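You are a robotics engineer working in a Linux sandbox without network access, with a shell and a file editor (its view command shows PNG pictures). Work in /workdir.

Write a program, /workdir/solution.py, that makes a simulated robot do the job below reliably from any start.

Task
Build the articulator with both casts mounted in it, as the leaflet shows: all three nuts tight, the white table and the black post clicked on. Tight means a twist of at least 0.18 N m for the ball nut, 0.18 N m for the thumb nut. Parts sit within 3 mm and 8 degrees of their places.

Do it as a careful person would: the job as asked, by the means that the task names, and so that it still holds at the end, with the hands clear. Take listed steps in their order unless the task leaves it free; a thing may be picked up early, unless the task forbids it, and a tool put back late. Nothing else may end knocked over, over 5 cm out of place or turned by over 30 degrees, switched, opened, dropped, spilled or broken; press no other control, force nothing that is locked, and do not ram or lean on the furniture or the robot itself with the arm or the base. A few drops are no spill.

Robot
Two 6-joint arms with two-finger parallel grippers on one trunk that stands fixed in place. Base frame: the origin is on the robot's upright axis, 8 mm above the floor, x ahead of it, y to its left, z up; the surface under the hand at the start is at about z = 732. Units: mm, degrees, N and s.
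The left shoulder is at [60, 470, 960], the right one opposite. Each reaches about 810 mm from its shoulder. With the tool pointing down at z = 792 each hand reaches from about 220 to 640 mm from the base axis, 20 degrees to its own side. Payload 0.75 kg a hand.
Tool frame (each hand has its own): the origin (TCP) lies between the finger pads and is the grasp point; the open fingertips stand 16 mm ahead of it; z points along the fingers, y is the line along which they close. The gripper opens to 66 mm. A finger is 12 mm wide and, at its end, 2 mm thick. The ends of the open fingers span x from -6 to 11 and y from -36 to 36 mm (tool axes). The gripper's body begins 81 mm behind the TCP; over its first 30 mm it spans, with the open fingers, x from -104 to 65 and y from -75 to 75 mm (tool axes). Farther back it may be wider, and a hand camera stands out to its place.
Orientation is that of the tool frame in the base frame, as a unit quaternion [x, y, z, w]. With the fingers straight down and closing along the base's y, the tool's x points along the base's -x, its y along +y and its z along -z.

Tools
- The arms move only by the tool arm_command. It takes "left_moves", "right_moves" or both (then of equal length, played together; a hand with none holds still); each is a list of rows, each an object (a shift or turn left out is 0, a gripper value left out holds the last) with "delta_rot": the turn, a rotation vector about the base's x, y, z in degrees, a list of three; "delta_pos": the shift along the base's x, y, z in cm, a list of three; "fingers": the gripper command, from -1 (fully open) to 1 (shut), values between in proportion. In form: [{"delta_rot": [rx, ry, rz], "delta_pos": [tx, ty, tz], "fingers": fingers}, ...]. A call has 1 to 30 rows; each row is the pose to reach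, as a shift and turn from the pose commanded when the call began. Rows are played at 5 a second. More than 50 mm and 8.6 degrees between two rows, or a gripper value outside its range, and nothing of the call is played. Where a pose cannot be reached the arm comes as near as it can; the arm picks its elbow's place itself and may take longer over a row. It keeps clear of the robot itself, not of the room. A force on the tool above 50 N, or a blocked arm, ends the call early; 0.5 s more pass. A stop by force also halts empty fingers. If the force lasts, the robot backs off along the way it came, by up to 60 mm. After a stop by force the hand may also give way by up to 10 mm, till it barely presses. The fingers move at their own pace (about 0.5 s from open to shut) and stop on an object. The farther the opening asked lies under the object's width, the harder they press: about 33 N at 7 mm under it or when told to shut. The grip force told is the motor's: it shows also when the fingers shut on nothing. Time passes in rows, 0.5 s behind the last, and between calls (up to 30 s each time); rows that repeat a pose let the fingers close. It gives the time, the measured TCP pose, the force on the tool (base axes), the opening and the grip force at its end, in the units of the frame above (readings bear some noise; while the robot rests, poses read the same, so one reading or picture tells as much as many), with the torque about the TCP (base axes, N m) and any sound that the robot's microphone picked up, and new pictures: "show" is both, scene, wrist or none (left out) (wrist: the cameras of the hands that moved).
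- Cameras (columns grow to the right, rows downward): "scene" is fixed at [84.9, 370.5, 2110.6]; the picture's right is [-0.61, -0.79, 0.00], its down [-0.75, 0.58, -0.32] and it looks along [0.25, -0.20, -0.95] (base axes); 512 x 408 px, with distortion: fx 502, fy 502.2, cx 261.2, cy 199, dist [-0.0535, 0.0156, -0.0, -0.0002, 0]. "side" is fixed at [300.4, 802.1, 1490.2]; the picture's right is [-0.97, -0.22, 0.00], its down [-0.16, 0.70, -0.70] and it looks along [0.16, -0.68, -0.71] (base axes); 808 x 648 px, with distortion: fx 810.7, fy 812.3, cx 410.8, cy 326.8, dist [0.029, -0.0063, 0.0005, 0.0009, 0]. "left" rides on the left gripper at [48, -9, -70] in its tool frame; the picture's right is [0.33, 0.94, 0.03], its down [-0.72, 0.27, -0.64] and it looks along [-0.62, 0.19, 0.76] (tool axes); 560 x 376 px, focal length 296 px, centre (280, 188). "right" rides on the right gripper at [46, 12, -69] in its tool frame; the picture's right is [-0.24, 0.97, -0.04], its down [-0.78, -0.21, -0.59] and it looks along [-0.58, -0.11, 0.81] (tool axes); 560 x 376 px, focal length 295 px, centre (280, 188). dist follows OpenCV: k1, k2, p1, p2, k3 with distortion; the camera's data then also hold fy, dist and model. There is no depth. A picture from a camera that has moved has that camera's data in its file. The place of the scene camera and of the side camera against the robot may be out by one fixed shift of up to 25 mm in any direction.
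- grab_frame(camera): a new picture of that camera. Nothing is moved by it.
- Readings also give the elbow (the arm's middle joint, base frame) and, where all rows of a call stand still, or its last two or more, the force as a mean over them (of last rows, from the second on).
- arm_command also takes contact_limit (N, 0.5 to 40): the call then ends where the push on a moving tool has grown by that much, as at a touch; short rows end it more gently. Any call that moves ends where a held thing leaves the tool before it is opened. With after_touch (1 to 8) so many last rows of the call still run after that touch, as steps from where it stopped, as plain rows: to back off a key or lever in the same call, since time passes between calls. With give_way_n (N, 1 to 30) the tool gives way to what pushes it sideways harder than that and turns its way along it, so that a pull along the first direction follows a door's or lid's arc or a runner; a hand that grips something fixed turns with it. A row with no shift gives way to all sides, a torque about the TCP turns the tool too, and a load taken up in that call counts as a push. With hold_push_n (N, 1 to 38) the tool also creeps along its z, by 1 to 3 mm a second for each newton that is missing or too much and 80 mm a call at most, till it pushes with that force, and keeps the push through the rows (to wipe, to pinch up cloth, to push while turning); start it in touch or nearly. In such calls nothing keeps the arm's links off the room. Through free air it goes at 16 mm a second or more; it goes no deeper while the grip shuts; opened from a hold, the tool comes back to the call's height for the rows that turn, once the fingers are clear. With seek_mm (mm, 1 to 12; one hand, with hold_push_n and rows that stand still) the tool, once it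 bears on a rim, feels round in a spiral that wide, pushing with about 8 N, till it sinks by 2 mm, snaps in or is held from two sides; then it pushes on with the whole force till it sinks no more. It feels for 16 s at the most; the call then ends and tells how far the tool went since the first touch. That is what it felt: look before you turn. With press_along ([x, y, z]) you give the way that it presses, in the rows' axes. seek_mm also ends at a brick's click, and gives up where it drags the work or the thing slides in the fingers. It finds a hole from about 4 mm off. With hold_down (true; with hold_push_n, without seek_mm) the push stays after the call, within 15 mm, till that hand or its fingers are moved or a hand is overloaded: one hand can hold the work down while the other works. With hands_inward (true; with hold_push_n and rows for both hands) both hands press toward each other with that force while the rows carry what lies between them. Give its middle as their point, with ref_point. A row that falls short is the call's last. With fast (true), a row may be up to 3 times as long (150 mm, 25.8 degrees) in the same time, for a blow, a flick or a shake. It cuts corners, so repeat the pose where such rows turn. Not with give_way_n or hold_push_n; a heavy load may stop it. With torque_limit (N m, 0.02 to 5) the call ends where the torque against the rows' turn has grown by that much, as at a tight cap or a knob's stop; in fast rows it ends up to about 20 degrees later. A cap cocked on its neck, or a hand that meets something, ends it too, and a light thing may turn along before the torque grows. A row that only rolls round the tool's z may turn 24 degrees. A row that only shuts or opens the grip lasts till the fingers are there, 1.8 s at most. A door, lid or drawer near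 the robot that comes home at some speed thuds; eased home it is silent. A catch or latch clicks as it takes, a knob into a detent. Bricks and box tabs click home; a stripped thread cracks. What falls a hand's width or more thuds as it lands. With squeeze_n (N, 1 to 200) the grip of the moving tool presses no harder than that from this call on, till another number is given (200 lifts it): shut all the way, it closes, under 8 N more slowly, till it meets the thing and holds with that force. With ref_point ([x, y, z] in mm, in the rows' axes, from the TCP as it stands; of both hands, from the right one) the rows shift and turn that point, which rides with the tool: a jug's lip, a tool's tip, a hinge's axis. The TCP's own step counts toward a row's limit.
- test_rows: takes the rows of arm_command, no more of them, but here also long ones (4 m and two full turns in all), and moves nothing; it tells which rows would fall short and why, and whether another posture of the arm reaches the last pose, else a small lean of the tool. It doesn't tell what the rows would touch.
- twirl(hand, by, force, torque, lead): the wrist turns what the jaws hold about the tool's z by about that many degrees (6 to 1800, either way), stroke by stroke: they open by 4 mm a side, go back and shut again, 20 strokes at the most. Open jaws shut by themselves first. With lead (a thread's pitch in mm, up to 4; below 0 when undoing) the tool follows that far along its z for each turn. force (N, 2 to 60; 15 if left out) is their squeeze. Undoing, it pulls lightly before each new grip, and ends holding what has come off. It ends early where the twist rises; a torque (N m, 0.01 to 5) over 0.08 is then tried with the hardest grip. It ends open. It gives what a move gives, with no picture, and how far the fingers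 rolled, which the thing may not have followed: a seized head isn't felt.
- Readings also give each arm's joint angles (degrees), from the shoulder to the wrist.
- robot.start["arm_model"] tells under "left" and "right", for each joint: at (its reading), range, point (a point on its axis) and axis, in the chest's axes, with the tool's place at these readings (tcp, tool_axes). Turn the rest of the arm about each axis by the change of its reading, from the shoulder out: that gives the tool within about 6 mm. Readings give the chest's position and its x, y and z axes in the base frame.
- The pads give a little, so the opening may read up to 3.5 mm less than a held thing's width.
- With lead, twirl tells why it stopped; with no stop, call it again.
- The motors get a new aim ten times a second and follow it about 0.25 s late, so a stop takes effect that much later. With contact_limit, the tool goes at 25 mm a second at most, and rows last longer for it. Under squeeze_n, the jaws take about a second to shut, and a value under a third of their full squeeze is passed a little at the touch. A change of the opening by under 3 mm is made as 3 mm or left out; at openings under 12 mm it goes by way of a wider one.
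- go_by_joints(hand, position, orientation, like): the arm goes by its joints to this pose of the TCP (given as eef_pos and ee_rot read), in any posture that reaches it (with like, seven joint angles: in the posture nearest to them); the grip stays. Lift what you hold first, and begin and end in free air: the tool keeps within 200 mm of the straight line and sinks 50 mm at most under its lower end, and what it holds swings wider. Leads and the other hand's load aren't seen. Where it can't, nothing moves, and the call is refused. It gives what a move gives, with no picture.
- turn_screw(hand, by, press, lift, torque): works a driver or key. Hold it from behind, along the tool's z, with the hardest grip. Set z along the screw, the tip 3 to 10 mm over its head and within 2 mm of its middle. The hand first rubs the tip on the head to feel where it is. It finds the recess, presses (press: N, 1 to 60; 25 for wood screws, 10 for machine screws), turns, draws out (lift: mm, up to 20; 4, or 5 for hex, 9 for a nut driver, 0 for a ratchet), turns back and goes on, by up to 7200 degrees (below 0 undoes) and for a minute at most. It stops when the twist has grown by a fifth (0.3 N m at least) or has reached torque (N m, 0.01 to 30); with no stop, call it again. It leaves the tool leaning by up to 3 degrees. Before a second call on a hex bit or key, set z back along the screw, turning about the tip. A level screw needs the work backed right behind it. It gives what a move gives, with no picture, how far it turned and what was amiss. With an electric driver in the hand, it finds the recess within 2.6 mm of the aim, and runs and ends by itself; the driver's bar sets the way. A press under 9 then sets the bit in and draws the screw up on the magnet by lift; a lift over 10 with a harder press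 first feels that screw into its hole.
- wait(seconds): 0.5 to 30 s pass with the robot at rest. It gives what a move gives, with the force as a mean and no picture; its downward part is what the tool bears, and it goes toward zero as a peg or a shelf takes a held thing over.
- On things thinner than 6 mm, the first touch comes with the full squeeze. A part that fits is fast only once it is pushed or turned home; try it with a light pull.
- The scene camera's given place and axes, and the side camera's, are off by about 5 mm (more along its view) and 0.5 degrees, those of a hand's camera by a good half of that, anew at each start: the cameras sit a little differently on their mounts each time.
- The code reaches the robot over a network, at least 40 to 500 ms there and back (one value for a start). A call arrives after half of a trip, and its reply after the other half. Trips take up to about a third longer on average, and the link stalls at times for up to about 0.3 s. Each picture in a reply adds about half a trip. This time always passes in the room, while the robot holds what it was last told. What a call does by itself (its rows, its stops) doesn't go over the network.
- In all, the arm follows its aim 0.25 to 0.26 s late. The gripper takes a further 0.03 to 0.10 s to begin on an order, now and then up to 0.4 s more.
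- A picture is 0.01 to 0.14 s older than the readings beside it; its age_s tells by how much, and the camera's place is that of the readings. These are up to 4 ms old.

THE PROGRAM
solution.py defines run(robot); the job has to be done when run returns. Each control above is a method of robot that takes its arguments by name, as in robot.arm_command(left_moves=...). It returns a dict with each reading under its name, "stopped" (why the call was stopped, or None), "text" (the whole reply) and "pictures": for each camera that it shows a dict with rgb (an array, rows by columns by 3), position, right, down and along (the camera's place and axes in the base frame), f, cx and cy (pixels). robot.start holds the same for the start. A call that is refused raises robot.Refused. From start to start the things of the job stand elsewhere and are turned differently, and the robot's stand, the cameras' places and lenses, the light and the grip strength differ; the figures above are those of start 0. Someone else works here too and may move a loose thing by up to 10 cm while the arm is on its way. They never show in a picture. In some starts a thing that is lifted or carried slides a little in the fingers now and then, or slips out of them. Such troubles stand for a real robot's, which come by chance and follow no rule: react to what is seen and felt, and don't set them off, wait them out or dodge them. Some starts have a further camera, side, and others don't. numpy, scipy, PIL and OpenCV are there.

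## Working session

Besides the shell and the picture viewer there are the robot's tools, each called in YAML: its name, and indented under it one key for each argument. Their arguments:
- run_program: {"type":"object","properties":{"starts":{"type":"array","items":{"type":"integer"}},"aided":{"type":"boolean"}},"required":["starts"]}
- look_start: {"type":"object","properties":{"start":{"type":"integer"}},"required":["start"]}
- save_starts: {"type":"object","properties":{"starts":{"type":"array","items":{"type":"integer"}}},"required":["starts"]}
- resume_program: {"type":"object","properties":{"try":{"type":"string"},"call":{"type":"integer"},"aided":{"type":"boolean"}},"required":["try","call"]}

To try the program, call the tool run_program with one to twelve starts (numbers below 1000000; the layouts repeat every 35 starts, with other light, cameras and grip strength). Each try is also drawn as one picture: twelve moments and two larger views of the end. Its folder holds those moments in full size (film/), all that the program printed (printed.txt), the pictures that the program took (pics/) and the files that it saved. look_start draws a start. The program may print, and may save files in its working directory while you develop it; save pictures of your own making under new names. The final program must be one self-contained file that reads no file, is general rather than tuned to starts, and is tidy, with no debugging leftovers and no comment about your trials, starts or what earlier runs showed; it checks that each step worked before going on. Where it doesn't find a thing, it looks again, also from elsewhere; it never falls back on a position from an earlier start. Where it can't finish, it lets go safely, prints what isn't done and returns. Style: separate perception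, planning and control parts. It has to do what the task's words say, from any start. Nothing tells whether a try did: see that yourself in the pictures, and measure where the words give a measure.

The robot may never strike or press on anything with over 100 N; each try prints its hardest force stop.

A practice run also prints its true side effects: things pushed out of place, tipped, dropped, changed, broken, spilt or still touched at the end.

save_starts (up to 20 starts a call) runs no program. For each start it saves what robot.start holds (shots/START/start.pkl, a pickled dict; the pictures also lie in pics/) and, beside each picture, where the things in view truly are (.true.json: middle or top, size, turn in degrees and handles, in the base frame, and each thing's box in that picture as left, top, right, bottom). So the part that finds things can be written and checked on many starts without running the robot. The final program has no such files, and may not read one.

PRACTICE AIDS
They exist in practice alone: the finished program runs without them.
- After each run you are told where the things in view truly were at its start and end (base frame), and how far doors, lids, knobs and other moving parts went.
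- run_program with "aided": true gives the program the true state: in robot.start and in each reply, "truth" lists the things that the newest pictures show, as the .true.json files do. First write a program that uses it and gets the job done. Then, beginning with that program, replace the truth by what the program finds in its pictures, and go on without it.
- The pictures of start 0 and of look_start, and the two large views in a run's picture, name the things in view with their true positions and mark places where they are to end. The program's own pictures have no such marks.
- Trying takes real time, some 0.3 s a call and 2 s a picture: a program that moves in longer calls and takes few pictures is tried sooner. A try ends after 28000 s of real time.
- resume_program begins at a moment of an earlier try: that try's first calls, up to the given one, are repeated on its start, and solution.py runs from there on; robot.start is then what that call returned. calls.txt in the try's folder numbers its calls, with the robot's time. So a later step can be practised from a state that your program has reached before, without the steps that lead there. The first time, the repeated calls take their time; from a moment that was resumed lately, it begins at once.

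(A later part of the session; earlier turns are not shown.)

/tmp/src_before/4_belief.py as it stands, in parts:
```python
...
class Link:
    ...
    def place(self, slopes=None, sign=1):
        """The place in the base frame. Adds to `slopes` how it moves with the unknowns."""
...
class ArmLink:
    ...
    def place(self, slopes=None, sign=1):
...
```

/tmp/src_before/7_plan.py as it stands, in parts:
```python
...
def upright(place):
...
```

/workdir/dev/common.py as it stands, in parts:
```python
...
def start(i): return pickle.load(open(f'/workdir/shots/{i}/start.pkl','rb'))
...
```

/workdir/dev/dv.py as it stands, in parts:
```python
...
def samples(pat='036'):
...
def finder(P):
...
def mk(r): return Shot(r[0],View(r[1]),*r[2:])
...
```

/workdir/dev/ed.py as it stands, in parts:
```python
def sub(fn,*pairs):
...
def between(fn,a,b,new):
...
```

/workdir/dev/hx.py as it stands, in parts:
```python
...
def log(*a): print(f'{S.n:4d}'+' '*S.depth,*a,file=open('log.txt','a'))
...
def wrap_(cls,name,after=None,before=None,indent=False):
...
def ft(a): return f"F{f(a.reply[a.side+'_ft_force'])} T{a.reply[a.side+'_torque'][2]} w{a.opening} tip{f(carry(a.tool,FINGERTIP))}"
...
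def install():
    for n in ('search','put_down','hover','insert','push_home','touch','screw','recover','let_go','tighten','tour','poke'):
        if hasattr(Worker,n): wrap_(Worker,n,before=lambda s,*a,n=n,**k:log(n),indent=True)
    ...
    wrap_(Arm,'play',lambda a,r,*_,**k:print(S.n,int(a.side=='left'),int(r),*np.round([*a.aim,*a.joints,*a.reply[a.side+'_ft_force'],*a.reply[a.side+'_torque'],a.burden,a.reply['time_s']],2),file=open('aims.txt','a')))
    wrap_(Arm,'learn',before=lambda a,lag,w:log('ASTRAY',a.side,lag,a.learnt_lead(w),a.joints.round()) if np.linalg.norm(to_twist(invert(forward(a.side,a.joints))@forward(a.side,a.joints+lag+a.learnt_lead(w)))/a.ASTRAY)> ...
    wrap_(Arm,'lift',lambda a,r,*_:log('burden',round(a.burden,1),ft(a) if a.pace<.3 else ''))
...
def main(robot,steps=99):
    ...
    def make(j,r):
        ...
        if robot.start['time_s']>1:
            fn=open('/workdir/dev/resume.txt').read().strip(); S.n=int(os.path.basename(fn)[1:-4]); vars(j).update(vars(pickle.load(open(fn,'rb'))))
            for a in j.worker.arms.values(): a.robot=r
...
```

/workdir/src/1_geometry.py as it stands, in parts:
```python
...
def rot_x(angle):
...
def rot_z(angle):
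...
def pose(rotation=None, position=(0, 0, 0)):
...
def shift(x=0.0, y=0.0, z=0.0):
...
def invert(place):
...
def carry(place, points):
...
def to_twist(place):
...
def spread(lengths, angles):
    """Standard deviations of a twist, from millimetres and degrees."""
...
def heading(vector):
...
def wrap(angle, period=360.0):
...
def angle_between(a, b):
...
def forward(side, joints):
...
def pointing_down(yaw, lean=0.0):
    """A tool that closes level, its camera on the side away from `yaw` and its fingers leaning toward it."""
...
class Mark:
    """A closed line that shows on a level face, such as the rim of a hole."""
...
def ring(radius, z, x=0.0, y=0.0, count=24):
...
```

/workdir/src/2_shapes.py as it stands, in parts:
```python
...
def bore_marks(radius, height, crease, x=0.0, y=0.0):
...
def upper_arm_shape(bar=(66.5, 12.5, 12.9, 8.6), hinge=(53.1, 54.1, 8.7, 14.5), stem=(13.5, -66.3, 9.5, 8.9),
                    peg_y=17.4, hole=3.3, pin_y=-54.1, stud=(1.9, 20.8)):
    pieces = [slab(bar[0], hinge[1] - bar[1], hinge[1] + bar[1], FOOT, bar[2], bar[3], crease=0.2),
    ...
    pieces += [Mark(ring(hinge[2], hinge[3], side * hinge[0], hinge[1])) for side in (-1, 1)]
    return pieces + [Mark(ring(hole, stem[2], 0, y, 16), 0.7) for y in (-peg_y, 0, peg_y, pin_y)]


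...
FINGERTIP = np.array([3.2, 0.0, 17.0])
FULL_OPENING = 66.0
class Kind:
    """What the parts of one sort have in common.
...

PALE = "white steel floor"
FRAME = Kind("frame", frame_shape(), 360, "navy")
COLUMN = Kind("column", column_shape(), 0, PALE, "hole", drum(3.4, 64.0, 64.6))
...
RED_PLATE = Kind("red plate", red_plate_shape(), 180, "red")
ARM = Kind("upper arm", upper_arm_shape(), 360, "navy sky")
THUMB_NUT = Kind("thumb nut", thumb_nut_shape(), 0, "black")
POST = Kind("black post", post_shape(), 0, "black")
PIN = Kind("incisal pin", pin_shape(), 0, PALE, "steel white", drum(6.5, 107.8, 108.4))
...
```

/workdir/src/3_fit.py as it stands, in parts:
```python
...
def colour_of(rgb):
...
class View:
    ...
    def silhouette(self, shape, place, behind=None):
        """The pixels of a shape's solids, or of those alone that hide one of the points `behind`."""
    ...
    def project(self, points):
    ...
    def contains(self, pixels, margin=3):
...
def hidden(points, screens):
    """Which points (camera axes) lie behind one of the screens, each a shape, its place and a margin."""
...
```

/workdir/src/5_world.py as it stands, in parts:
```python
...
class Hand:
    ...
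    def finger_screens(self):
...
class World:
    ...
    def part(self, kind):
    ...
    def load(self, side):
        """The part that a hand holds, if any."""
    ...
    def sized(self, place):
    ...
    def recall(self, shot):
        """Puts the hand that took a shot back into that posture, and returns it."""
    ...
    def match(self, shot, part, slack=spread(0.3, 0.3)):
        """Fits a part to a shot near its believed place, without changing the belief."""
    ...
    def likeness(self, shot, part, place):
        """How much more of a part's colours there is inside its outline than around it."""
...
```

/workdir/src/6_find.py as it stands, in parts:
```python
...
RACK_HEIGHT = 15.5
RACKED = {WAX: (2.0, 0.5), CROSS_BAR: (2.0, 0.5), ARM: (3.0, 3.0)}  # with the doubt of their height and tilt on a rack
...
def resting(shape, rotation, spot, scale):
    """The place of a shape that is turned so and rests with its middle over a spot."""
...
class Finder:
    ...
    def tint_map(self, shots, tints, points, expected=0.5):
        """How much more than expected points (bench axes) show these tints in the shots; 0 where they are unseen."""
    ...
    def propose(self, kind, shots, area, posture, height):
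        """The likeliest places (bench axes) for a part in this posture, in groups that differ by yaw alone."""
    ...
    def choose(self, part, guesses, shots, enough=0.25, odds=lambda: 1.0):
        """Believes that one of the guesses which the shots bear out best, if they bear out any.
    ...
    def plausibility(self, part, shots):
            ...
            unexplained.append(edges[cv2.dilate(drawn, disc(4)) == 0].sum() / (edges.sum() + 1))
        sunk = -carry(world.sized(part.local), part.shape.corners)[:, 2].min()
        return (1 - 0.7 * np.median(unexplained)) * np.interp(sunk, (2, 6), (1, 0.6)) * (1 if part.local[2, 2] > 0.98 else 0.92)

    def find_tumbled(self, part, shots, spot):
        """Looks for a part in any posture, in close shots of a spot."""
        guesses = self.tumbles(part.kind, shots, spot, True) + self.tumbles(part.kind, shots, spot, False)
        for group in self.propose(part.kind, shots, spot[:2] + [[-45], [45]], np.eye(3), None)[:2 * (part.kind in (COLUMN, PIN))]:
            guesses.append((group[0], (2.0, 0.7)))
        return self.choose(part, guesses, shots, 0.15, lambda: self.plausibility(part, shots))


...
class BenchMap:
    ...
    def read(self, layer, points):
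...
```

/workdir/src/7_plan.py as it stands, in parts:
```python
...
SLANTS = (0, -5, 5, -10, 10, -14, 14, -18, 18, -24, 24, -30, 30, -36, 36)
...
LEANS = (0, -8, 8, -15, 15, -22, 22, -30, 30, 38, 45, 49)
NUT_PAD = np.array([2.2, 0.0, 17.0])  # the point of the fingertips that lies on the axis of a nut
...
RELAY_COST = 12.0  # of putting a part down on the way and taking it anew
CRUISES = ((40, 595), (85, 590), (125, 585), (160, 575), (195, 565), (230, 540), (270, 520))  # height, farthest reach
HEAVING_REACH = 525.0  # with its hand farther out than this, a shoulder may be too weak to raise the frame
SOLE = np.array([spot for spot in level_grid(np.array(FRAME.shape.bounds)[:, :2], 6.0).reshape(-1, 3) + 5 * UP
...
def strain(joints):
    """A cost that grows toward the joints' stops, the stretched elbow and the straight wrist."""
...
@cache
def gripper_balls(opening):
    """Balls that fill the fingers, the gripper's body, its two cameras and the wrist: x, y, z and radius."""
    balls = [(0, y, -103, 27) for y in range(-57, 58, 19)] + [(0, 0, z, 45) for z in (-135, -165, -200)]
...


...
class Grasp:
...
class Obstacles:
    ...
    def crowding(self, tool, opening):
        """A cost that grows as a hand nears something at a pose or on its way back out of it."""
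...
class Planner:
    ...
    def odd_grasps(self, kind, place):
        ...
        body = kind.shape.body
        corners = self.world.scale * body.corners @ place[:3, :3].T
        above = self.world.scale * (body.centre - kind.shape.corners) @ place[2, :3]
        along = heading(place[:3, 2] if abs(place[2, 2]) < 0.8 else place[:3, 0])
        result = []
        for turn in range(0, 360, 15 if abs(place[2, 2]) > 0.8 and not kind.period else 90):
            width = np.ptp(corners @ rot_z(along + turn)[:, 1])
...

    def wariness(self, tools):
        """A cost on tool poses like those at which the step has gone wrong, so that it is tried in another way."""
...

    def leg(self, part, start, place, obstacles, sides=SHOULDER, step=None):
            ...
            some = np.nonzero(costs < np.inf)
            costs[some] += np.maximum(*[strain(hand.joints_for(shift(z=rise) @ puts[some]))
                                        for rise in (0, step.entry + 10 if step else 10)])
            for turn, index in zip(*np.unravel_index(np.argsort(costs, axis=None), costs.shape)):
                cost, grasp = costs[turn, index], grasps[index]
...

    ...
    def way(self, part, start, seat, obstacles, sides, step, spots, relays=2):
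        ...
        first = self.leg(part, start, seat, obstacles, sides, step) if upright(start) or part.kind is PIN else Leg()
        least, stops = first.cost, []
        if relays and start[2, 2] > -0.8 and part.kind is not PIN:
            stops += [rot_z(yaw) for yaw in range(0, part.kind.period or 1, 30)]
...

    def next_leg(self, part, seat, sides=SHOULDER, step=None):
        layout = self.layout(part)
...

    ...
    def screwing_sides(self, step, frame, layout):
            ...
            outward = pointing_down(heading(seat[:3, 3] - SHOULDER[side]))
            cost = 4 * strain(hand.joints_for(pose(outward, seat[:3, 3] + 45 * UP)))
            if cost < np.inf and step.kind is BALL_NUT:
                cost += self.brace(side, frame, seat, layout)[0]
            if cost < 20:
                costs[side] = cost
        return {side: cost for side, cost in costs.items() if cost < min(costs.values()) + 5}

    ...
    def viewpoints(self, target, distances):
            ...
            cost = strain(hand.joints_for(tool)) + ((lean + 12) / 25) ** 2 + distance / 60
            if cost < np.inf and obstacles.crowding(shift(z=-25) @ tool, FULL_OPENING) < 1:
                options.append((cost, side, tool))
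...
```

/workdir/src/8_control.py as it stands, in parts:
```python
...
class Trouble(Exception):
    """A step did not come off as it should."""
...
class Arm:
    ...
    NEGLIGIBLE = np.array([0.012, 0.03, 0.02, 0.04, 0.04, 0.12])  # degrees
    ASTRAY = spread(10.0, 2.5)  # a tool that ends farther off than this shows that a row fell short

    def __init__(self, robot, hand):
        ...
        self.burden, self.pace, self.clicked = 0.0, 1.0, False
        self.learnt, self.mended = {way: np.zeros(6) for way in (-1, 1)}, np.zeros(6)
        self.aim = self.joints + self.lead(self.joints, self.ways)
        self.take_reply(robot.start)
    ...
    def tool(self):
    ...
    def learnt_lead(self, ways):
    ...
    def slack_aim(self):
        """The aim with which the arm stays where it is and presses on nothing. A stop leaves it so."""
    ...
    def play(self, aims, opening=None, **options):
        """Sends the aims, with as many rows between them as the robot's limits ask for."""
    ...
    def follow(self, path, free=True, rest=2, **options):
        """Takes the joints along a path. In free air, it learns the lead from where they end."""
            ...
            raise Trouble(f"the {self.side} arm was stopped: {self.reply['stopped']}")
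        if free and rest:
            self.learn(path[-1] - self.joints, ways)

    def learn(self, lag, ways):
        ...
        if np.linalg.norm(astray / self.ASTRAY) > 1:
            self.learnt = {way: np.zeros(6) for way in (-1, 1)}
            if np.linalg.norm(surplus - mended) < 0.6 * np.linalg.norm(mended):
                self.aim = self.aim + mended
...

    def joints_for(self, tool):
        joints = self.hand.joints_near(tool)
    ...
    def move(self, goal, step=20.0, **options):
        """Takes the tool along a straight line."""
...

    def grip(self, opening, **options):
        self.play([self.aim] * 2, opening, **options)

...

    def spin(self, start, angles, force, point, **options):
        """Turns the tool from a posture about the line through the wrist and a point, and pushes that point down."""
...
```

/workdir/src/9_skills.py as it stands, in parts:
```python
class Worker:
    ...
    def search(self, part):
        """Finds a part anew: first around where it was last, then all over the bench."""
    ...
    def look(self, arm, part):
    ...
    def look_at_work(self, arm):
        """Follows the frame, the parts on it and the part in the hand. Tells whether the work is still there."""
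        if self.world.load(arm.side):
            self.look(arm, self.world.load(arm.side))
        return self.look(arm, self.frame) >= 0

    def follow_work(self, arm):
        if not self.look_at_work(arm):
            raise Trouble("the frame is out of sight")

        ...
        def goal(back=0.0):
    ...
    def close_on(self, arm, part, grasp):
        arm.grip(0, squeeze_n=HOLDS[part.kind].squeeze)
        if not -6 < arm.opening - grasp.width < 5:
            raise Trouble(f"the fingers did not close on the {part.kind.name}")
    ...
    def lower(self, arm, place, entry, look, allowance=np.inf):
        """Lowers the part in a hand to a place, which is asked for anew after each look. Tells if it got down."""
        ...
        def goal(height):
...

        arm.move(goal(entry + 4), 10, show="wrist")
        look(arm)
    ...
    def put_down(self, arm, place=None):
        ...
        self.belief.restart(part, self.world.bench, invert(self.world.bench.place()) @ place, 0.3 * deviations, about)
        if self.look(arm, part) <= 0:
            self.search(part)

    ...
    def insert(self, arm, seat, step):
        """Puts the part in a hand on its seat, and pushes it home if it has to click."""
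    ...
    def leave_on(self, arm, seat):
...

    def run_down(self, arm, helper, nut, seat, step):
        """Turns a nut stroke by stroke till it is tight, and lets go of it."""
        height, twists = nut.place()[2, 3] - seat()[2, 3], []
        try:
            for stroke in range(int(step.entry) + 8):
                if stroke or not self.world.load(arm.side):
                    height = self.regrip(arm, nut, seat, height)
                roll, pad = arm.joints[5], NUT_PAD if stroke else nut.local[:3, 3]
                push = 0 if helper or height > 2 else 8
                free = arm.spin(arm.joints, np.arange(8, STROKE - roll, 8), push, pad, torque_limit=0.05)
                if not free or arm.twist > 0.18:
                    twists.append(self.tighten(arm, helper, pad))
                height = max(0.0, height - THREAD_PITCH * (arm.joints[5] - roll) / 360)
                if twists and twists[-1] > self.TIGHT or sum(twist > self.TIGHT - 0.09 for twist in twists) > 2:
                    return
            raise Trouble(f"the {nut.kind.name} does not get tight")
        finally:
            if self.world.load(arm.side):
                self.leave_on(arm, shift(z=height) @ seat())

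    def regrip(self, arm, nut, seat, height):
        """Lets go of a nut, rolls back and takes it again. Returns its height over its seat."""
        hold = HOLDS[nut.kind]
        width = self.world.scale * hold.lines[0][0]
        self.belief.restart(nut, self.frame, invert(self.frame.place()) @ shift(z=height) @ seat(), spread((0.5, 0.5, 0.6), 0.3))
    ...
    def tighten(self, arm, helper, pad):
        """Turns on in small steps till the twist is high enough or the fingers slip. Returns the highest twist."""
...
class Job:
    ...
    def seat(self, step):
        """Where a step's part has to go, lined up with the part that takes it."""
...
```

```bash
cd /workdir && grep -n "def bore_marks" -A4 src/2_shapes.py && cat > /tmp/e.py <<'E'
import sys; sys.path.insert(0,'/workdir/dev')
from ed import *
sub('8_control.py',
("    ASTRAY = spread(10.0, 2.5)  # a tool that ends farther off than this shows that a row fell short\n",
 "    ASTRAY = spread(12.0, 2.5)  # a tool that ends farther off than this is blocked, or a row fell short\n"),
("        self.learnt, self.mended = {way: np.zeros(6) for way in (-1, 1)}, np.zeros(6)\n","        self.learnt = {way: np.zeros(6) for way in (-1, 1)}\n"),
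("    def grip(self, opening, **options):\n        self.play(","    def grip(self, opening, **options):\n        return self.play("),
("    def spin(self",'''    def tug(self):
        """Pulls lightly upward. Tells whether what the hand holds is fast."""
        height = self.tool[2, 3]
        self.move(shift(z=8) @ self.tool, 4, free=False)
        return self.tool[2, 3] < height + 4

    def spin(self'''))
between('8_control.py',"        if free and rest:\n","    def joints_for(self, tool):",'''        if not free or not rest:
            return
        lag = path[-1] - self.joints
        if self.error(lag + self.learnt_lead(ways)) < 1:
            for way, learnt in self.learnt.items():
                learnt += np.where(ways == way, 0.25, 0.08 * np.abs(ways)) * lag
            return
        self.start_afresh()
        self.follow(path[-1:], False, rest, **options)
        if self.error(path[-1] - self.joints) > 1.4:
            self.start_afresh()
            raise Trouble(f"something is in the way of the {self.side} hand")

    def error(self, lag):
        """How far off a lag of the joints puts the tool, as a share of what can be expected at the most."""
        off = invert(forward(self.side, self.joints)) @ forward(self.side, self.joints + lag)
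        return np.linalg.norm(to_twist(off) / self.ASTRAY)

    def start_afresh(self):
        """Forgets the learnt leads, and twitches till friction stops the call, which sets the aim to where the arm is."""
        self.learnt = {way: np.zeros(6) for way in (-1, 1)}
        self.play([self.aim + (0, -0.3, -0.6, 0, 0.6, 0), self.aim] * 3, contact_limit=0.5)

''')
sub('9_skills.py',
("        arm.grip(0, squeeze_n=HOLDS[part.kind].squeeze)\n        if not -6 <","        if not arm.grip(0, squeeze_n=HOLDS[part.kind].squeeze) or not -6 <"),
("        arm.move(goal(entry + 4), 10, show=\"wrist\")","        arm.move(goal(entry + 7), 10, show=\"wrist\")"),
('''            if self.world.load(arm.side):
                self.look_at_work(arm)
                if angle_between(nut.place()[:3, 2], UP) > 6:
                    raise Trouble(f"the {nut.kind.name} sits askew in the fingers")
                turn = pose(rot_z(heading((invert(seat()) @ nut.place())[:3, 0])))
                self.lower(arm, lambda: shift(z=step.entry - 1) @ seat() @ turn, 1, self.follow_work)
''','''            if self.world.load(arm.side):
                self.set_nut_on(arm, nut, lambda: shift(z=step.entry - 1) @ seat())
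'''),
('''    def run_down(self,''','''    def set_nut_on(self, arm, nut, place):
        def make_sure(_):
            self.follow_work(arm)
            if angle_between(nut.local[:3, 2], -UP) > 4:
                raise Trouble(f"the {nut.kind.name} sits askew in the fingers")

        make_sure(arm)
        turn = pose(rot_z(heading((invert(place()) @ nut.place())[:3, 0])))
        self.lower(arm, lambda: place() @ turn, 1, make_sure)

    def run_down(self,'''),
('''                push = 0 if helper or height > 2 else 8
''','''                push = 0 if helper and stroke else 4 if height > 2 else 8
'''),
('''                    twists.append(self.tighten(arm, helper, pad))
''','''                    twists.append(self.tighten(arm, helper, pad))
                elif helper and not stroke and not arm.tug():
                    return False
'''),
('''                if twists and twists[-1] > self.TIGHT or sum(twist > self.TIGHT - 0.09 for twist in twists) > 2:
                    return
''','''                if twists and twists[-1] > self.TIGHT or sum(twist > self.TIGHT - 0.09 for twist in twists) > 2:
                    return
'''))
E
sed -n '/def run_down/,/def regrip/p' src/9_skills.py >/dev/null
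```

```text
26:def bore_marks(radius, height, crease, x=0.0, y=0.0):
27-    return [Mark(ring(radius, height, x, y), crease), Mark(ring(radius, 0, x, y), crease, -UP)]
28-
29-
30-def column_shape(radius=9.5, rim=64.0, face=9.0, height=64.6, bore=4.1):
```

```bash
cd /workdir && grep -c "mended" src/8_control.py; ls -la /tmp/e.py dev/sol_037.py; cat build.sh
```

```text
5
-rw-r--r-- 1 agent agent   4106 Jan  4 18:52 /tmp/e.py
-rw-r--r-- 1 agent agent 133464 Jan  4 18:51 dev/sol_037.py
#!/bin/bash
cd /workdir && cat src/[0-9]*.py > dev/sol.py && python -c "import ast;ast.parse(open('dev/sol.py').read())"
```

```bash
cd /workdir && python /tmp/e.py && cat > /tmp/e2.py <<'E'
import sys; sys.path.insert(0,'/workdir/dev')
from ed import *
between('9_skills.py',"    def run_down(self,","    def regrip(self",'''    def run_down(self, arm, helper, nut, seat, step):
        """Turns a nut stroke by stroke till it is tight. It lets go of the nut unless that has missed its thread."""
        height, twists, caught = nut.place()[2, 3] - seat()[2, 3], [], True
        try:
            for stroke in range(int(step.entry) + 8):
                if stroke or not self.world.load(arm.side):
                    height = self.regrip(arm, nut, seat, height)
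                roll, pad = arm.joints[5], NUT_PAD if stroke else nut.local[:3, 3]
                push = 0 if helper and stroke else 4 if height > 2 else 8
                free = arm.spin(arm.joints, np.arange(8, STROKE - roll, 8), push, pad, torque_limit=0.05)
                if not free or arm.twist > 0.18:
                    twists.append(self.tighten(arm, helper, pad))
                elif helper and not stroke and not arm.tug():
                    caught = False
                    raise Trouble(f"the {nut.kind.name} has not caught its thread")
                height = max(0.0, height - THREAD_PITCH * (arm.joints[5] - roll) / 360)
                if twists and twists[-1] > self.TIGHT or sum(twist > self.TIGHT - 0.09 for twist in twists) > 2:
                    return
            raise Trouble(f"the {nut.kind.name} does not get tight")
        finally:
            if caught and self.world.load(arm.side):
                self.leave_on(arm, shift(z=height) @ seat())

''')
sub('9_skills.py',("        if self.look(arm, part) <= 0:\n            self.search(part)","        if self.look(arm, part) <= 0 or not upright(place):\n            self.search(part)"))
between('7_plan.py',"        result = []\n        for turn in range(0, 360, 15 if","    def wariness",'''        turns, result = range(0, 360, 15 if abs(place[2, 2]) > 0.95 and not kind.period else 90), []
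        for turn, tilt, lean in product(turns, SLANTS[:11], LEANS):
            rotation = place[:3, :3].T @ pointing_down(along + turn, lean) @ rot_x(tilt)
            width, askew = np.ptp(corners @ rotation[:, 1]), wrap(angle_between(rotation[:, 1], UP), 90)
            if width < FULL_OPENING - 6 and abs(askew) < max(12, abs(tilt) + 1):
                depth = np.clip((above.max() - 1.5 - 5 * abs(np.sin(np.radians(lean)))) / np.cos(np.radians(lean)), 2.5, 5.0)
                tool = pose(rotation, self.world.scale * body.centre - rotation @ (FINGERTIP - depth * UP))
                result.append(Grasp(tool, width, (lean / 45) ** 2 + (tilt / 10) ** 2 + (askew / 8) ** 2))
        return result

''')
sub('7_plan.py',
("        corners = self.world.scale * body.corners @ place[:3, :3].T\n","        corners = self.world.scale * body.corners\n"),
("        along = heading(place[:3, 2] if abs(place[2, 2]) < 0.8 else place[:3, 0])","        along = heading(place[:3, 2] if abs(place[2, 2]) < (0.8 if kind.period else 0.95) else place[:3, 0])"),
('''@cache
def gripper_balls''','''def tremor(joints, step):
    """A cost on a stretched arm, whose hand shakes, for a step that builds on the loose stack of casts."""
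    return ((58 - joints[..., 2]).clip(0) / 5) ** 2 * bool(step and step.guide is not FRAME)


@cache
def gripper_balls'''),
('''            costs[some] += np.maximum(*[strain(hand.joints_for(shift(z=rise) @ puts[some]))
                                        for rise in (0, step.entry + 10 if step else 10)])
''','''            down, up = (hand.joints_for(shift(z=rise) @ puts[some]) for rise in (0, step.entry + 10 if step else 10))
            costs[some] += np.maximum(strain(down), strain(up)) + tremor(down, step)
'''),
('''            cost = 4 * strain(hand.joints_for(pose(outward, seat[:3, 3] + 45 * UP)))
''','''            joints = hand.joints_for(pose(outward, seat[:3, 3] + 45 * UP))
            cost = 4 * strain(joints)
'''),
("                costs[side] = cost\n","                costs[side] = cost + tremor(joints, step)\n"),
("            if cost < np.inf and obstacles.crowding(shift(z=-25) @ tool, FULL_OPENING) < 1:",
 "            if cost < np.inf and tool[0, 3] < BACK_ROW and obstacles.crowding(shift(z=-25) @ tool, FULL_OPENING) < 1:"),
("HEAVING_REACH = 525.0","BACK_ROW = 590.0  # tall things may stand farther ahead than this\nHEAVING_REACH = 525.0"))
between('7_plan.py',"        least, stops = first.cost, []\n","    def next_leg",'''        least = first.cost
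        for (released, settled, drawback), spot in product(self.stops(part, start, relays), spots):
            if least < RELAY_COST * (1 if upright(settled) else 2) + drawback + 4:
                break
            leg = self.leg(part, start, resting(part.shape, released, spot, self.world.scale), obstacles)
            cost = leg.cost + RELAY_COST + drawback
            if cost < least:
                place = resting(part.shape, settled, spot, self.world.scale)
                cost += self.way(part, place, seat, obstacles, sides, step, [spot], 0 if upright(settled) else 1)[1]
            if cost < least:
                first, least = leg, cost
        return first, least

    @staticmethod
    def stops(part, start, relays):
        """How a part can be put down on its way: its posture as it is let go and as it then settles, and a cost."""
        yaws, stops = range(0, part.kind.period or 1, 30), []
        if relays and start[2, 2] > -0.8 and part.kind is not PIN:
            stops += [(rot_z(yaw), rot_z(yaw), 0) for yaw in yaws]
        if relays > 1 and not upright(start):
            brink = np.degrees(np.arctan2(*np.ptp(part.shape.body.corners, axis=0)[1:])) - 20  # from where it falls upright
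            stops += [(rot_z(yaw) @ rot_x(-brink), rot_z(yaw), 6) for yaw in range(0, 360, 45) if brink > 30]
            stops += [(rot_z(yaw) @ rot_x(-90), rot_z(yaw) @ rot_x(-90), 0) for yaw in range(0, 360, 45)]
        return stops

''')
sub('2_shapes.py',
('''    return pieces + [Mark(ring(hole, stem[2], 0, y, 16), 0.7) for y in (-peg_y, 0, peg_y, pin_y)]
''','''    pieces += [Mark(ring(socket, 0, side * hinge[0], hinge[1]), 1.0, -UP) for side in (-1, 1)]
    return pieces + [mark for y in (-peg_y, 0, peg_y, pin_y) for mark in bore_marks(hole, stem[2], 0.7, 0, y)]
'''),("hole=3.3, pin_y=-54.1,","hole=3.3, socket=6.0, pin_y=-54.1,"),
('ARM = Kind("upper arm", upper_arm_shape(), 360, "navy sky")\n','ARM = Kind("upper arm", upper_arm_shape(), 360, "navy sky")\nHINGE_CAPS = np.array([[-53.1, 54.1, 14.5], [53.1, 54.1, 14.5]])  # bright spots on top of the upper arm\n'))
sub('6_find.py',
('''        for group in self.propose(part.kind, shots, spot[:2] + [[-45], [45]], np.eye(3), None)[:2 * (part.kind in (COLUMN, PIN))]:
            guesses.append((group[0], (2.0, 0.7)))
''','''        area = spot[:2] + np.multiply([[-1], [1]], max(45, part.shape.radius))
        for height in (None, RACK_HEIGHT) if part.kind in RACKED else (None,):
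            groups = self.propose(part.kind, shots, area, np.eye(3), height)
            guesses += [(place, (2.0, 0.7)) for group in groups[:2] for place in group[:6]]
'''),
('''        sunk = -carry(world.sized(part.local), part.shape.corners)[:, 2].min()
''','''        if part.kind is ARM and upright(part.local):
            if self.tint_map(shots, PALE.split(), carry(world.sized(part.local), HINGE_CAPS[None]), 0.2).max() < 0:
                return 0.3
        sunk = -carry(world.sized(part.local), part.shape.corners)[:, 2].min()
'''))
sub('/workdir/dev/hx.py',(open('/workdir/dev/hx.py').read().split("    wrap_(Arm,'learn'")[1].split('\n')[0].join(["    wrap_(Arm,'learn'",'']),
 "    wrap_(Arm,'start_afresh',before=lambda a:log('ASTRAY',a.side,a.aim-a.slack_aim(),a.joints.round())); wrap_(Arm,'tug',lambda a,r:log('tug',r,ft(a)))"))
E
python /tmp/e2.py && ./build.sh && cd dev && grep -n "def inverse" -A22 ../src/*.py | cut -d- -f3- | head -40; grep -n "def joints_for" -A10 ../src/5_world.py; rm -f ../view/a.png; OPENBLAS_NUM_THREADS=1 python tg.py 037_start130 662 761 037_start129 161
```

```text
../src/1_geometry.py:117:def inverse(side, tools):
    """The joint angles that give tool poses with the elbow up. Beyond its length the arm is stretched."""
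    x, y, z = np.moveaxis(tools[..., :3, 3] - WRIST_TO_TOOL * tools[..., :3, 2] - SHOULDER[side], -1, 0)
    upper, kink = np.linalg.norm(UPPER_ARM), np.arctan2(UPPER_ARM[0], UPPER_ARM[2])
    span = np.clip(np.sqrt(x * x + y * y + z * z), 50, upper + FOREARM - 0.01)
    waist = np.arctan2(y, x)
    shoulder = np.arctan2(np.hypot(x, y), z) - np.arccos((upper ** 2 + span ** 2 - FOREARM ** 2) / (2 * upper * span)) - kink
    elbow = np.arccos((span ** 2 - upper ** 2 - FOREARM ** 2) / (2 * upper * FOREARM)) + kink
    ahead, left, up = np.moveaxis(tools[..., :3, :3], (-2, -1), (0, 1))
    ahead, left = np.cos(waist) * ahead + np.sin(waist) * left, np.cos(waist) * left - np.sin(waist) * ahead
    dip = shoulder + elbow
    ahead, up = np.cos(dip) * ahead - np.sin(dip) * up, np.sin(dip) * ahead + np.cos(dip) * up
    return np.degrees(np.stack([waist, shoulder, elbow, np.arctan2(left[2], ahead[2]),
                                np.arccos(np.clip(up[2], -1, 1)), np.arctan2(up[1], -up[0])], axis=-1))


def pointing_down(yaw, lean=0.0):
    """A tool that closes level, its camera on the side away from `yaw` and its fingers leaning toward it."""
    return rot_z(yaw) @ rot_y(180 - lean)


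# ---- Shapes ----

67:    def joints_for(self, tool):
68-        """The joint readings at which the tool truly has this pose."""
69-        stand = self.arm.stand.place() @ pose(None, -SHOULDER[self.side])
70-        return inverse(self.side, invert(stand) @ tool @ invert(self.tool.local)) - self.arm.misreading
71-
72-    def span(self, tool):
73-        """The way from the shoulder to the wrist."""
74-        return tool[:3, 3] - WRIST_TO_TOOL * tool[:3, 2] - self.arm.stand.local[:3, 3]
75-
76-    def joints_near(self, tool, reach=602.0):
77-        """Like joints_for, but drawn in to a reach and kept off the joints' stops."""
662 [416.9 -16.   14. ] [([393.0, -67.0, 759.0], 123.0, 177)]
0.73 0.81 F t1 y-57 [391. -74.  14.] | 0.36 0.42 F t175 y123 [391. -73.   6.] | -0.01 -0.02 L t164 y123 [389. -75.  23.] | -0.04 -0.04 L t2 y-57 [392. -73.  24.] | -0.07 -0.11 F t144 y123 [396. -61.  40.] | -0.07 -0.10 L t125 y124 [407. -61.  55.] | -0.08 -0.15 L t14 y-57 [399. -65.  54.] 32
761 [ 531.6 -534.     6. ] [([537.0, -486.0, 751.0], -179.0, 175)]
0.91 0.96 F t3 y0 [ 530. -495.   12.] | 0.83 0.88 L t4 y0 [ 530. -495.   13.] | 0.80 0.92 F t174 y-180 [ 530. -494.    3.] | 0.80 0.84 L t4 y-0 [ 530. -495.   13.] | 0.77 0.91 L t174 y-180 [ 530. -494.    3.] | 0.24 0.40 L t165 y178 [ 532. -494.    6.] | 0.02 0.04 L t155 y-180 [ 531. -491.   32.] 30
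161 [504.5  95.2   6. ] [([516.0, 144.0, 755.0], 101.0, 0)]
0.00 0.00 F t0 y-83 [524. 131.   5.] | -0.01 -0.02 F t0 y102 [521. 128.   5.] | -0.03 -0.07 L t39 y-78 [521. 119.  34.] | -0.07 -0.13 L t78 y-14 [516.  99.  41.] | -0.15 -0.25 L t95 y169 [503. 102.  35.] | -0.17 -0.39 L t86 y80 [500. 104.  64.] | -0.17 -0.34 L t50 y159 [505.  99.  50.] 32
```

```bash
cd /workdir/dev && grep -n "^TINTS" -A12 ../src/*.py | cut -d- -f3- | cut -c1-200; cat > /tmp/c.py <<'E'
import sys; sys.path.insert(0,'/workdir/dev')
from dv import *
def rep(n,F,p,shots):
    W=F.world; print(n,round(angle_between(p.local[:3,2],UP)),*[f"{t}:{F.tint_map(shots,t.split(),carry(W.sized(p.local),HINGE_CAPS[None]),0.0)[0].round(2).tolist()}".replace('00000','') for t in (PALE,'white steel','black','black navy')])
np.set_printoptions(precision=2)
def rep(n,F,p,shots):
    W=F.world; print(n,round(angle_between(p.local[:3,2],UP)),*[F.tint_map(shots,t.split(),carry(W.sized(p.local),HINGE_CAPS[None]),0.0)[0] for t in (PALE,'white steel','black','black navy')])
for a in (662,761):
    F,p,raws,spot,T=pickle.load(open(f'/workdir/runs/037_start130/f{a:04d}.pkl','rb')); shots=[mk(x) for x in raws]; F.find_tumbled(p,shots,spot); rep(a,F,p,shots)
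for n,P,p,spot,far,near,T in samples():
    if p.kind is ARM and near:
        F=finder(P); shots=[mk(r) for r in near]; e=F.find_tumbled(p,shots,T['centre']-P.world.bench_height*UP); rep(f"{n} T{T['tilt']} {e:.2f}",F,p,shots)
F,p,raws,spot,T=pickle.load(open(f'/workdir/runs/037_start129/f0161.pkl','rb')); print(F.find_tumbled(p,[mk(x) for x in raws],spot),p.local[:3,3])
E
OPENBLAS_NUM_THREADS=1 timeout 560 python /tmp/c.py
```

```text
0.55, 0.0, 0.0), (0.2, 0.04, 0.04)),
         "floor": ((-0.1, 0.2, 0.06), (0.35, 0.05, 0.07)), "teal": ((-0.55, -0.55, -0.36), (0.4, 0.17, 0.12)),
         "navy": ((-0.64, -0.11, -0.4), (0.25, 0.09, 0.12)), "sky": ((-0.1, -0.1, -0.2), (0.25, 0.08, 0.07)),
         "black": ((-1.15, 0.09, -0.03), (0.28, 0.06, 0.055)), "steel": ((0.0, 0.1, -0.045), (0.3, 0.045, 0.035)),
         "white": ((0.42, 0.11, 0.0), (0.22, 0.05, 0.05)), "gold": ((-0.4, 0.33, 0.9), (0.5, 0.14, 0.35)),
         "yellow": ((-0.02, 0.24, 0.48), (0.25, 0.08, 0.16)), "red": ((-0.6, 1.15, 0.57), (0.27, 0.28, 0.28)),
         "pink": ((-0.05, 0.73, 0.2), (0.2, 0.14, 0.14))}


def colour_of(rgb):
    red, green, blue = np.moveaxis(np.log(rgb + 10), -1, 0)
    return np.stack([(red + green + blue) / 3, red - green, (red + green) / 2 - blue], axis=-1)

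662 4 [0. 0.] [0. 0.] [0. 0.] [0. 0.]
761 3 [0. 0.] [0. 0.] [0. 0.] [0. 0.]
12/d0083 T90 1.14 90 [0. 0.] [0. 0.] [0. 0.] [0. 0.]
2/d0069 T3 1.16 2 [0. 0.] [0. 0.] [0. 0.] [0. 0.]
20/d0133 T8 0.76 8 [0. 0.] [0. 0.] [0. 0.] [0. 0.]
3/d0109 T0 1.67 1 [0. 0.] [0. 0.] [0. 0.] [0. 0.]
5/d0045 T0 1.29 1 [0. 0.] [0. 0.] [0. 0.] [0. 0.]
7/d0070 T0 1.20 1 [0. 0.] [0. 0.] [0. 0.] [0. 0.]
9/d0179 T0 1.28 1 [0. 0.] [0. 0.] [0. 0.] [0. 0.]
0.0 [524.47 145.25 750.32]
```

```bash
cd /workdir/dev && grep -n "Kind(" ../src/2_shapes.py | cut -c1-150; cat > /tmp/c.py <<'E'
import sys; sys.path.insert(0,'/workdir/dev')
from dv import *
np.set_printoptions(precision=2)
def rep(n,F,p,shots):
    W=F.world; o=[]
    for s in shots:
        h=W.recall(s); c=carry(W.sized(invert(h.camera.place())@p.place()),np.vstack([HINGE_CAPS,HINGE_CAPS*(0.65,1,0.9)])); u=s.view.project(c); ok=s.view.contains(u)&~hidden(c,h.finger_screens())
        g=np.log(s.view.read(s.view.image,u[None])[0].mean(1)+10); o+=[round(float(g[i]-g[i+2]),2) for i in (0,1) if ok[i] and ok[i+2]]
    print(n,round(angle_between(p.local[:3,2],UP)),o)
for a in (662,761):
    F,p,raws,spot,T=pickle.load(open(f'/workdir/runs/037_start130/f{a:04d}.pkl','rb')); shots=[mk(x) for x in raws]; F.find_tumbled(p,shots,spot); rep(a,F,p,shots)
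for n,P,p,spot,far,near,T in samples():
    if p.kind is ARM and near:
        F=finder(P); shots=[mk(r) for r in near]; e=F.find_tumbled(p,shots,T['centre']-P.world.bench_height*UP); rep(f"{n} T{T['tilt']} {e:.2f}",F,p,shots)
F,p,raws,spot,T=pickle.load(open(f'/workdir/runs/037_start129/f0161.pkl','rb')); shots=[mk(x) for x in raws]; W=F.world
print([[ (g[:3,3],round(heading(g[:3,0]))) for g in G] for G in F.propose(p.kind,shots,spot[:2]+[[-69],[69]],np.eye(3),RACK_HEIGHT)])
pl=pose(rot_z(101),(516.5,143.5,15.5)); print(F.choose(p,[(pl,(2,.7))],shots,-9),p.local[:3,3])
for s in shots:
    f=W.match(s,p); print(f.quality,f.share,W.likeness(s,p,f.place)); h=W.hands[s.side]; m=s.view.silhouette(p.shape,W.sized(f.place))>0; print(np.median(colour_of(s.view.image[m]),0)-h.bench_colour)
E
OPENBLAS_NUM_THREADS=1 timeout 560 python /tmp/c.py; grep -n "^TINTS" ../src/*.py | cut -c1-200
```

```text
167:FRAME = Kind("frame", frame_shape(), 360, "navy")
168:COLUMN = Kind("column", column_shape(), 0, PALE, "hole", drum(3.4, 64.0, 64.6))
169:CROSS_BAR = Kind("cross bar", cross_bar_shape(), 180, PALE, "steel white")
170:BALL_NUT = Kind("ball nut", ball_nut_shape(), 0, "gold yellow")
171:BLACK_PLATE = Kind("black plate", black_plate_shape(), 180, "black")
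172:TABLE = Kind("white table", table_shape(), 0, PALE)
173:YELLOW_CAST = Kind("yellow cast", yellow_cast_shape(), 360, PALE + " gold yellow", "gold yellow")
174:WAX = Kind("wax bite", wax_shape(), 360, "pink")
175:BLUE_CAST = Kind("blue cast", blue_cast_shape(), 360, PALE + " sky")
176:RED_PLATE = Kind("red plate", red_plate_shape(), 180, "red")
177:ARM = Kind("upper arm", upper_arm_shape(), 360, "navy sky")
179:THUMB_NUT = Kind("thumb nut", thumb_nut_shape(), 0, "black")
180:POST = Kind("black post", post_shape(), 0, "black")
181:PIN = Kind("incisal pin", pin_shape(), 0, PALE, "steel white", drum(6.5, 107.8, 108.4))
182:STAND = Kind("pin stand", stand_shape(), 360, "teal")
662 4 [-0.79, -0.6, -1.14, -0.85, -0.98]
761 3 [-0.68, -1.47]
12/d0083 T90 1.14 90 [0.5, 0.14, 0.44, -0.0, 0.51, 0.45]
2/d0069 T3 1.16 2 [0.82, 0.97, 0.76]
20/d0133 T8 0.76 8 [0.85, 0.66, 0.71]
3/d0109 T0 1.67 1 [0.65, 0.88, 0.65, 0.86, 0.78, 0.72]
5/d0045 T0 1.29 1 [0.7, 0.9, 0.58, 0.94]
7/d0070 T0 1.20 1 [0.6, 0.57]
9/d0179 T0 1.28 1 [0.58, 0.9, 0.75, 0.76]
[[(array([519.47, 134.25,  15.5 ]), 90), (array([519.47, 134.25,  15.5 ]), 100), (array([519.47, 134.25,  15.5 ]), 110)], [(array([523.47, 106.25,  15.5 ]), 80), (array([523.47, 106.25,  15.5 ]), 90), (array([523.47, 106.25,  15.5 ]), 100), (array([523.47, 106.25,  15.5 ]), 110), (array([523.47, 106.25,  15.5 ]), 120)], [(array([463.47, 142.25,  15.5 ]), 0), (array([463.47, 142.25,  15.5 ]), 10), (array([463.47, 142.25,  15.5 ]), 20), (array([463.47, 142.25,  15.5 ]), 30), (array([463.47, 142.25,  15.5 ]), 170)], [(array([499.47, 158.25,  15.5 ]), 10), (array([499.47, 158.25,  15.5 ]), 20), (array([499.47, 158.25,  15.5 ]), 30), (array([499.47, 158.25,  15.5 ]), 40), (array([499.47, 158.25,  15.5 ]), 120), (array([499.47, 158.25,  15.5 ]), 130),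 (array([499.47, 158.25,  15.5 ]), 140), (array([499.47, 158.25,  15.5 ]), 150)]]
0.0 [516.5 143.5  15.5]
0.6664117406119542 0.16414875979960214 0.2859433134948596
[ 0.18  0.1  -0.03]
0.5595066264957376 0.14498677048381478 0.17744197221738234
[ 0.01  0.09 -0.02]
0.39083522361731493 0.14181627609817288 0.07000887498641593
[-0.03  0.08 -0.02]
../src/3_fit.py:7:TINTS = {"bench": ((-0.05, 0.0, 0.0), (0.25, 0.035, 0.035)), "shade": ((-0.55, 0.0, 0.0), (0.2, 0.04, 0.04)),
```

```bash
cd /workdir && sed -n '/^class View/,$p' src/3_fit.py
```

```text
class View:
    """One picture of a hand camera, prepared for finding edges and colours."""

    def __init__(self, picture):
        self.image = cv2.GaussianBlur(np.asarray(picture["rgb"], np.float32), (0, 0), 0.6)
        self.focal = picture["f"]
        self.centre = np.array([picture["cx"], picture["cy"]]) - 0.5
        self.size = np.array(self.image.shape[1::-1])
        tones = np.log(cv2.GaussianBlur(self.image, (0, 0), 0.7) + 25)
        across, down = (cv2.Sobel(tones, -1, *order, scale=0.125) for order in ((1, 0), (0, 1)))
        xx, xy, yy = (cv2.transform(a * b, np.ones((1, 3))) for a, b in ((across, across), (across, down), (down, down)))
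        self.grain = cv2.merge([xx - yy, 2 * xy]) / (xx + yy + 0.05 ** 2)[..., None]
        self.soft_grain = cv2.GaussianBlur(self.grain, (0, 0), 1.6)
        self.tints = None

    def tint(self, names, bench_colour):
        """How likely each pixel has one of these tints. A hole is a small spot darker than its rim."""
        if self.tints is None:
            colours = colour_of(self.image) - bench_colour
            odds = [(1 + cv2.transform((colours - np.float32(mean)) ** 2, 1 / np.square([width])) / 6) ** -5
                    for mean, width in TINTS.values()]
            self.tints = dict(zip(TINTS, np.uint8(255 * np.array(odds) / (sum(odds) + 0.003))))
            rims = cv2.morphologyEx(colours[..., 0], cv2.MORPH_CLOSE, np.ones((21, 21)))
            self.tints["hole"] = np.uint8(255 * np.clip(1.6 * (rims - colours[..., 0]) - 0.3, 0, 1))
        return sum(self.tints[name] / np.float32(255) for name in names)

    def silhouette(self, shape, place, behind=None):
        """The pixels of a shape's solids, or of those alone that hide one of the points `behind`."""
        mask, back = np.zeros(self.image.shape[:2], np.uint8), invert(place)
        for solid in shape.solids:
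            corners = carry(place, solid.corners)
            if corners[:, 2].max() > 10 and (behind is None or solid.hides(carry(back, behind), back[:3, 3], 0.0).any()):
                cv2.fillConvexPoly(mask, cv2.convexHull(np.int32(8 * self.project(corners))), 1, shift=3)
        return mask

    def project(self, points):
        return self.focal * points[..., :2] / np.maximum(points[..., 2:], 1.0) + self.centre

    def contains(self, pixels, margin=3):
        return np.all((pixels > margin) & (pixels < self.size - 1 - margin), axis=-1)

    @staticmethod
    def read(layer, pixels):
        return cv2.remap(layer, pixels.astype(np.float32), None, cv2.INTER_LINEAR, borderMode=cv2.BORDER_REPLICATE)


def hidden(points, screens):
    """Which points (camera axes) lie behind one of the screens, each a shape, its place and a margin."""
    result = np.zeros(len(points), bool)
    for shape, place, margin in screens:
        back = invert(place)
        local = carry(back, points)
        for solid in shape.solids:
            result |= solid.hides(local, back[:3, 3], margin)
    return result


class Contour:
    """The edge samples of a shape that show in a view, and how they move when the shape does."""

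    def __init__(self, view, shape, place, scale, screens=()):
        sized = place @ np.diag([scale, scale, scale, 1.0])
        weights = shape.weights_from(invert(place)[:3, 3] / scale)
        index = np.flatnonzero(weights)
        points = carry(sized, shape.points[index])
        bare = ~hidden(points, [(shape, sized, -0.05)])
        index, points = index[bare], points[bare]
        worth = weights[index] * np.linalg.norm(shape.steps[index], axis=1)
        shown = (points[:, 2] > 20) & view.contains(view.project(points))
        shown[shown] = ~hidden(points[shown], screens)
        self.share = worth[shown].sum() / max(worth.sum(), 1e-9)
        self.view, self.index, self.kinds = view, index[shown], weights[index[shown]]
        self.points, self.steps = scale * shape.points[self.index], scale * shape.steps[self.index]
        self.move_to(place)

    def move_to(self, place):
        seen = carry(place, self.points)
        self.pixels = self.view.project(seen)
        lens = np.zeros((len(seen), 2, 3))
        lens[:, 0, 0] = lens[:, 1, 1] = 1
        lens[:, :, 2] = -seen[:, :2] / seen[:, 2:]
        by_shift = (self.view.focal / seen[:, 2])[:, None, None] * lens @ place[:3, :3]
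        self.motion = np.concatenate([by_shift, np.cross(self.points[:, None], by_shift)], axis=2)
        steps = np.einsum("nij,nj->ni", by_shift, self.steps)
        self.weights = self.kinds * np.linalg.norm(steps, axis=1)
        self.tangents = unit(steps)
        self.normals = self.tangents[:, ::-1] * (1, -1)

    def search(self, covariance, random):
        """The likely twist that lays the contour best on the picture's edges, and its score."""
        pick = np.searchsorted(np.cumsum(self.weights), (np.arange(110) + 0.5) / 110 * self.weights.sum())
        x, y = self.normals[pick].T
        wanted = (np.column_stack([x * x - y * y, 2 * x * y]).ravel() / len(pick)).astype(np.float32)
        root = np.linalg.cholesky(covariance + 1e-10 * np.eye(6))
        ways, reach, axes = np.linalg.svd(self.motion[pick].reshape(-1, 6) @ root, full_matrices=False)
        ways, reach = (ways * reach).T, reach / np.sqrt(len(pick))
        count = int(np.clip(3 * np.prod(np.maximum(1, 1.6 * reach)), 30, 5000))
        tries = random.uniform(-2.7, 2.7, (count, 6)) * np.minimum(1, reach)
        tries[0] = 0
        for layer, keep, step in ((self.view.soft_grain, 12, 1.2), (self.view.grain, 5, 0.6), (self.view.grain, 1, 0.0)):
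            pixels = self.pixels[pick] + (tries @ ways).reshape(len(tries), -1, 2)
            scores = self.view.read(layer, pixels).reshape(len(tries), -1) @ wanted - 0.004 * np.sum(tries ** 2, axis=1)
            best = tries[np.argsort(-scores)[:keep]]
            jitter = random.normal(size=(40, len(best), 6)) * np.minimum(step / (reach + 1e-9), reach)
            tries = np.vstack([best, *(best + jitter)])
        return root @ axes.T @ best[0], scores.max()

    def measure(self, window):
        """The distance from each sample to the nearest clear edge across it, and how clear that edge is."""
        offsets = np.arange(-5.0, 5.01, 0.5)
        line = self.pixels[:, None] + offsets[:, None] * self.normals[:, None]
        colours = sum(self.view.read(self.view.image, line + k * self.tangents[:, None]) for k in (-1, 0, 1)) / 3
        slopes = np.linalg.norm(colours[:, 3:] - colours[:, :-3], axis=2) / 1.5
        middle, offsets = slopes[:, 1:-1], offsets[1:-4] + 0.75
        contrast = middle / (colours.mean(axis=(1, 2))[:, None] + 25)
        peaks = (middle >= slopes[:, :-2]) & (middle > slopes[:, 2:])
        rows = np.arange(len(line))
        best = np.argmax(peaks * contrast / (contrast + 0.1) * np.exp(-0.5 * (offsets / window) ** 2), axis=1)
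        before, top, after = slopes[rows, best], slopes[rows, best + 1], slopes[rows, best + 2]
        gaps = offsets[best] + 0.25 * np.clip((after - before) / np.maximum(2 * top - before - after, 1e-6), -1, 1)
        contrast = contrast[rows, best] * peaks[rows, best]
        return gaps, contrast ** 2 / (contrast ** 2 + 0.04 ** 2)


@dataclass
class Fit:
    """A shape's place in a camera's axes, as one picture shows it."""

    place: np.ndarray
    information: np.ndarray
    pull: np.ndarray
    quality: float
    share: float


def fit_shape(view, shape, place, covariance, scale, screens, random):
    """Lays a shape's edges on the picture's, starting from a place that is known to within `covariance`."""
    contour = Contour(view, shape, place, scale, screens)
    if contour.weights.sum() < 15:
        return None
    twist = contour.search(covariance, random)[0]
    found = place @ from_twist(twist)
    if np.abs(contour.motion @ twist).max() > 3:
        contour = Contour(view, shape, found, scale, screens)
        if contour.weights.sum() < 15:
            return None
    prior = np.linalg.inv(covariance + 1e-10 * np.eye(6))
    for window in (2.0, 1.4, 1.0, 0.8):
        contour.move_to(found)
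        gaps, clear = contour.measure(window + 0.4)
        agree = clear / (1 + (gaps / window) ** 2) ** 2
        slopes = np.einsum("ni,nij->nj", contour.normals, contour.motion)
        weighted = slopes.T * contour.weights * agree * 0.5
        information, pull = weighted @ slopes, weighted @ gaps
        twist = to_twist(invert(place) @ found)
        found = found @ from_twist(np.linalg.solve(information + prior, pull - prior @ twist))
    return Fit(found, information, pull + information @ twist, np.average(agree, weights=contour.weights), contour.share)
```

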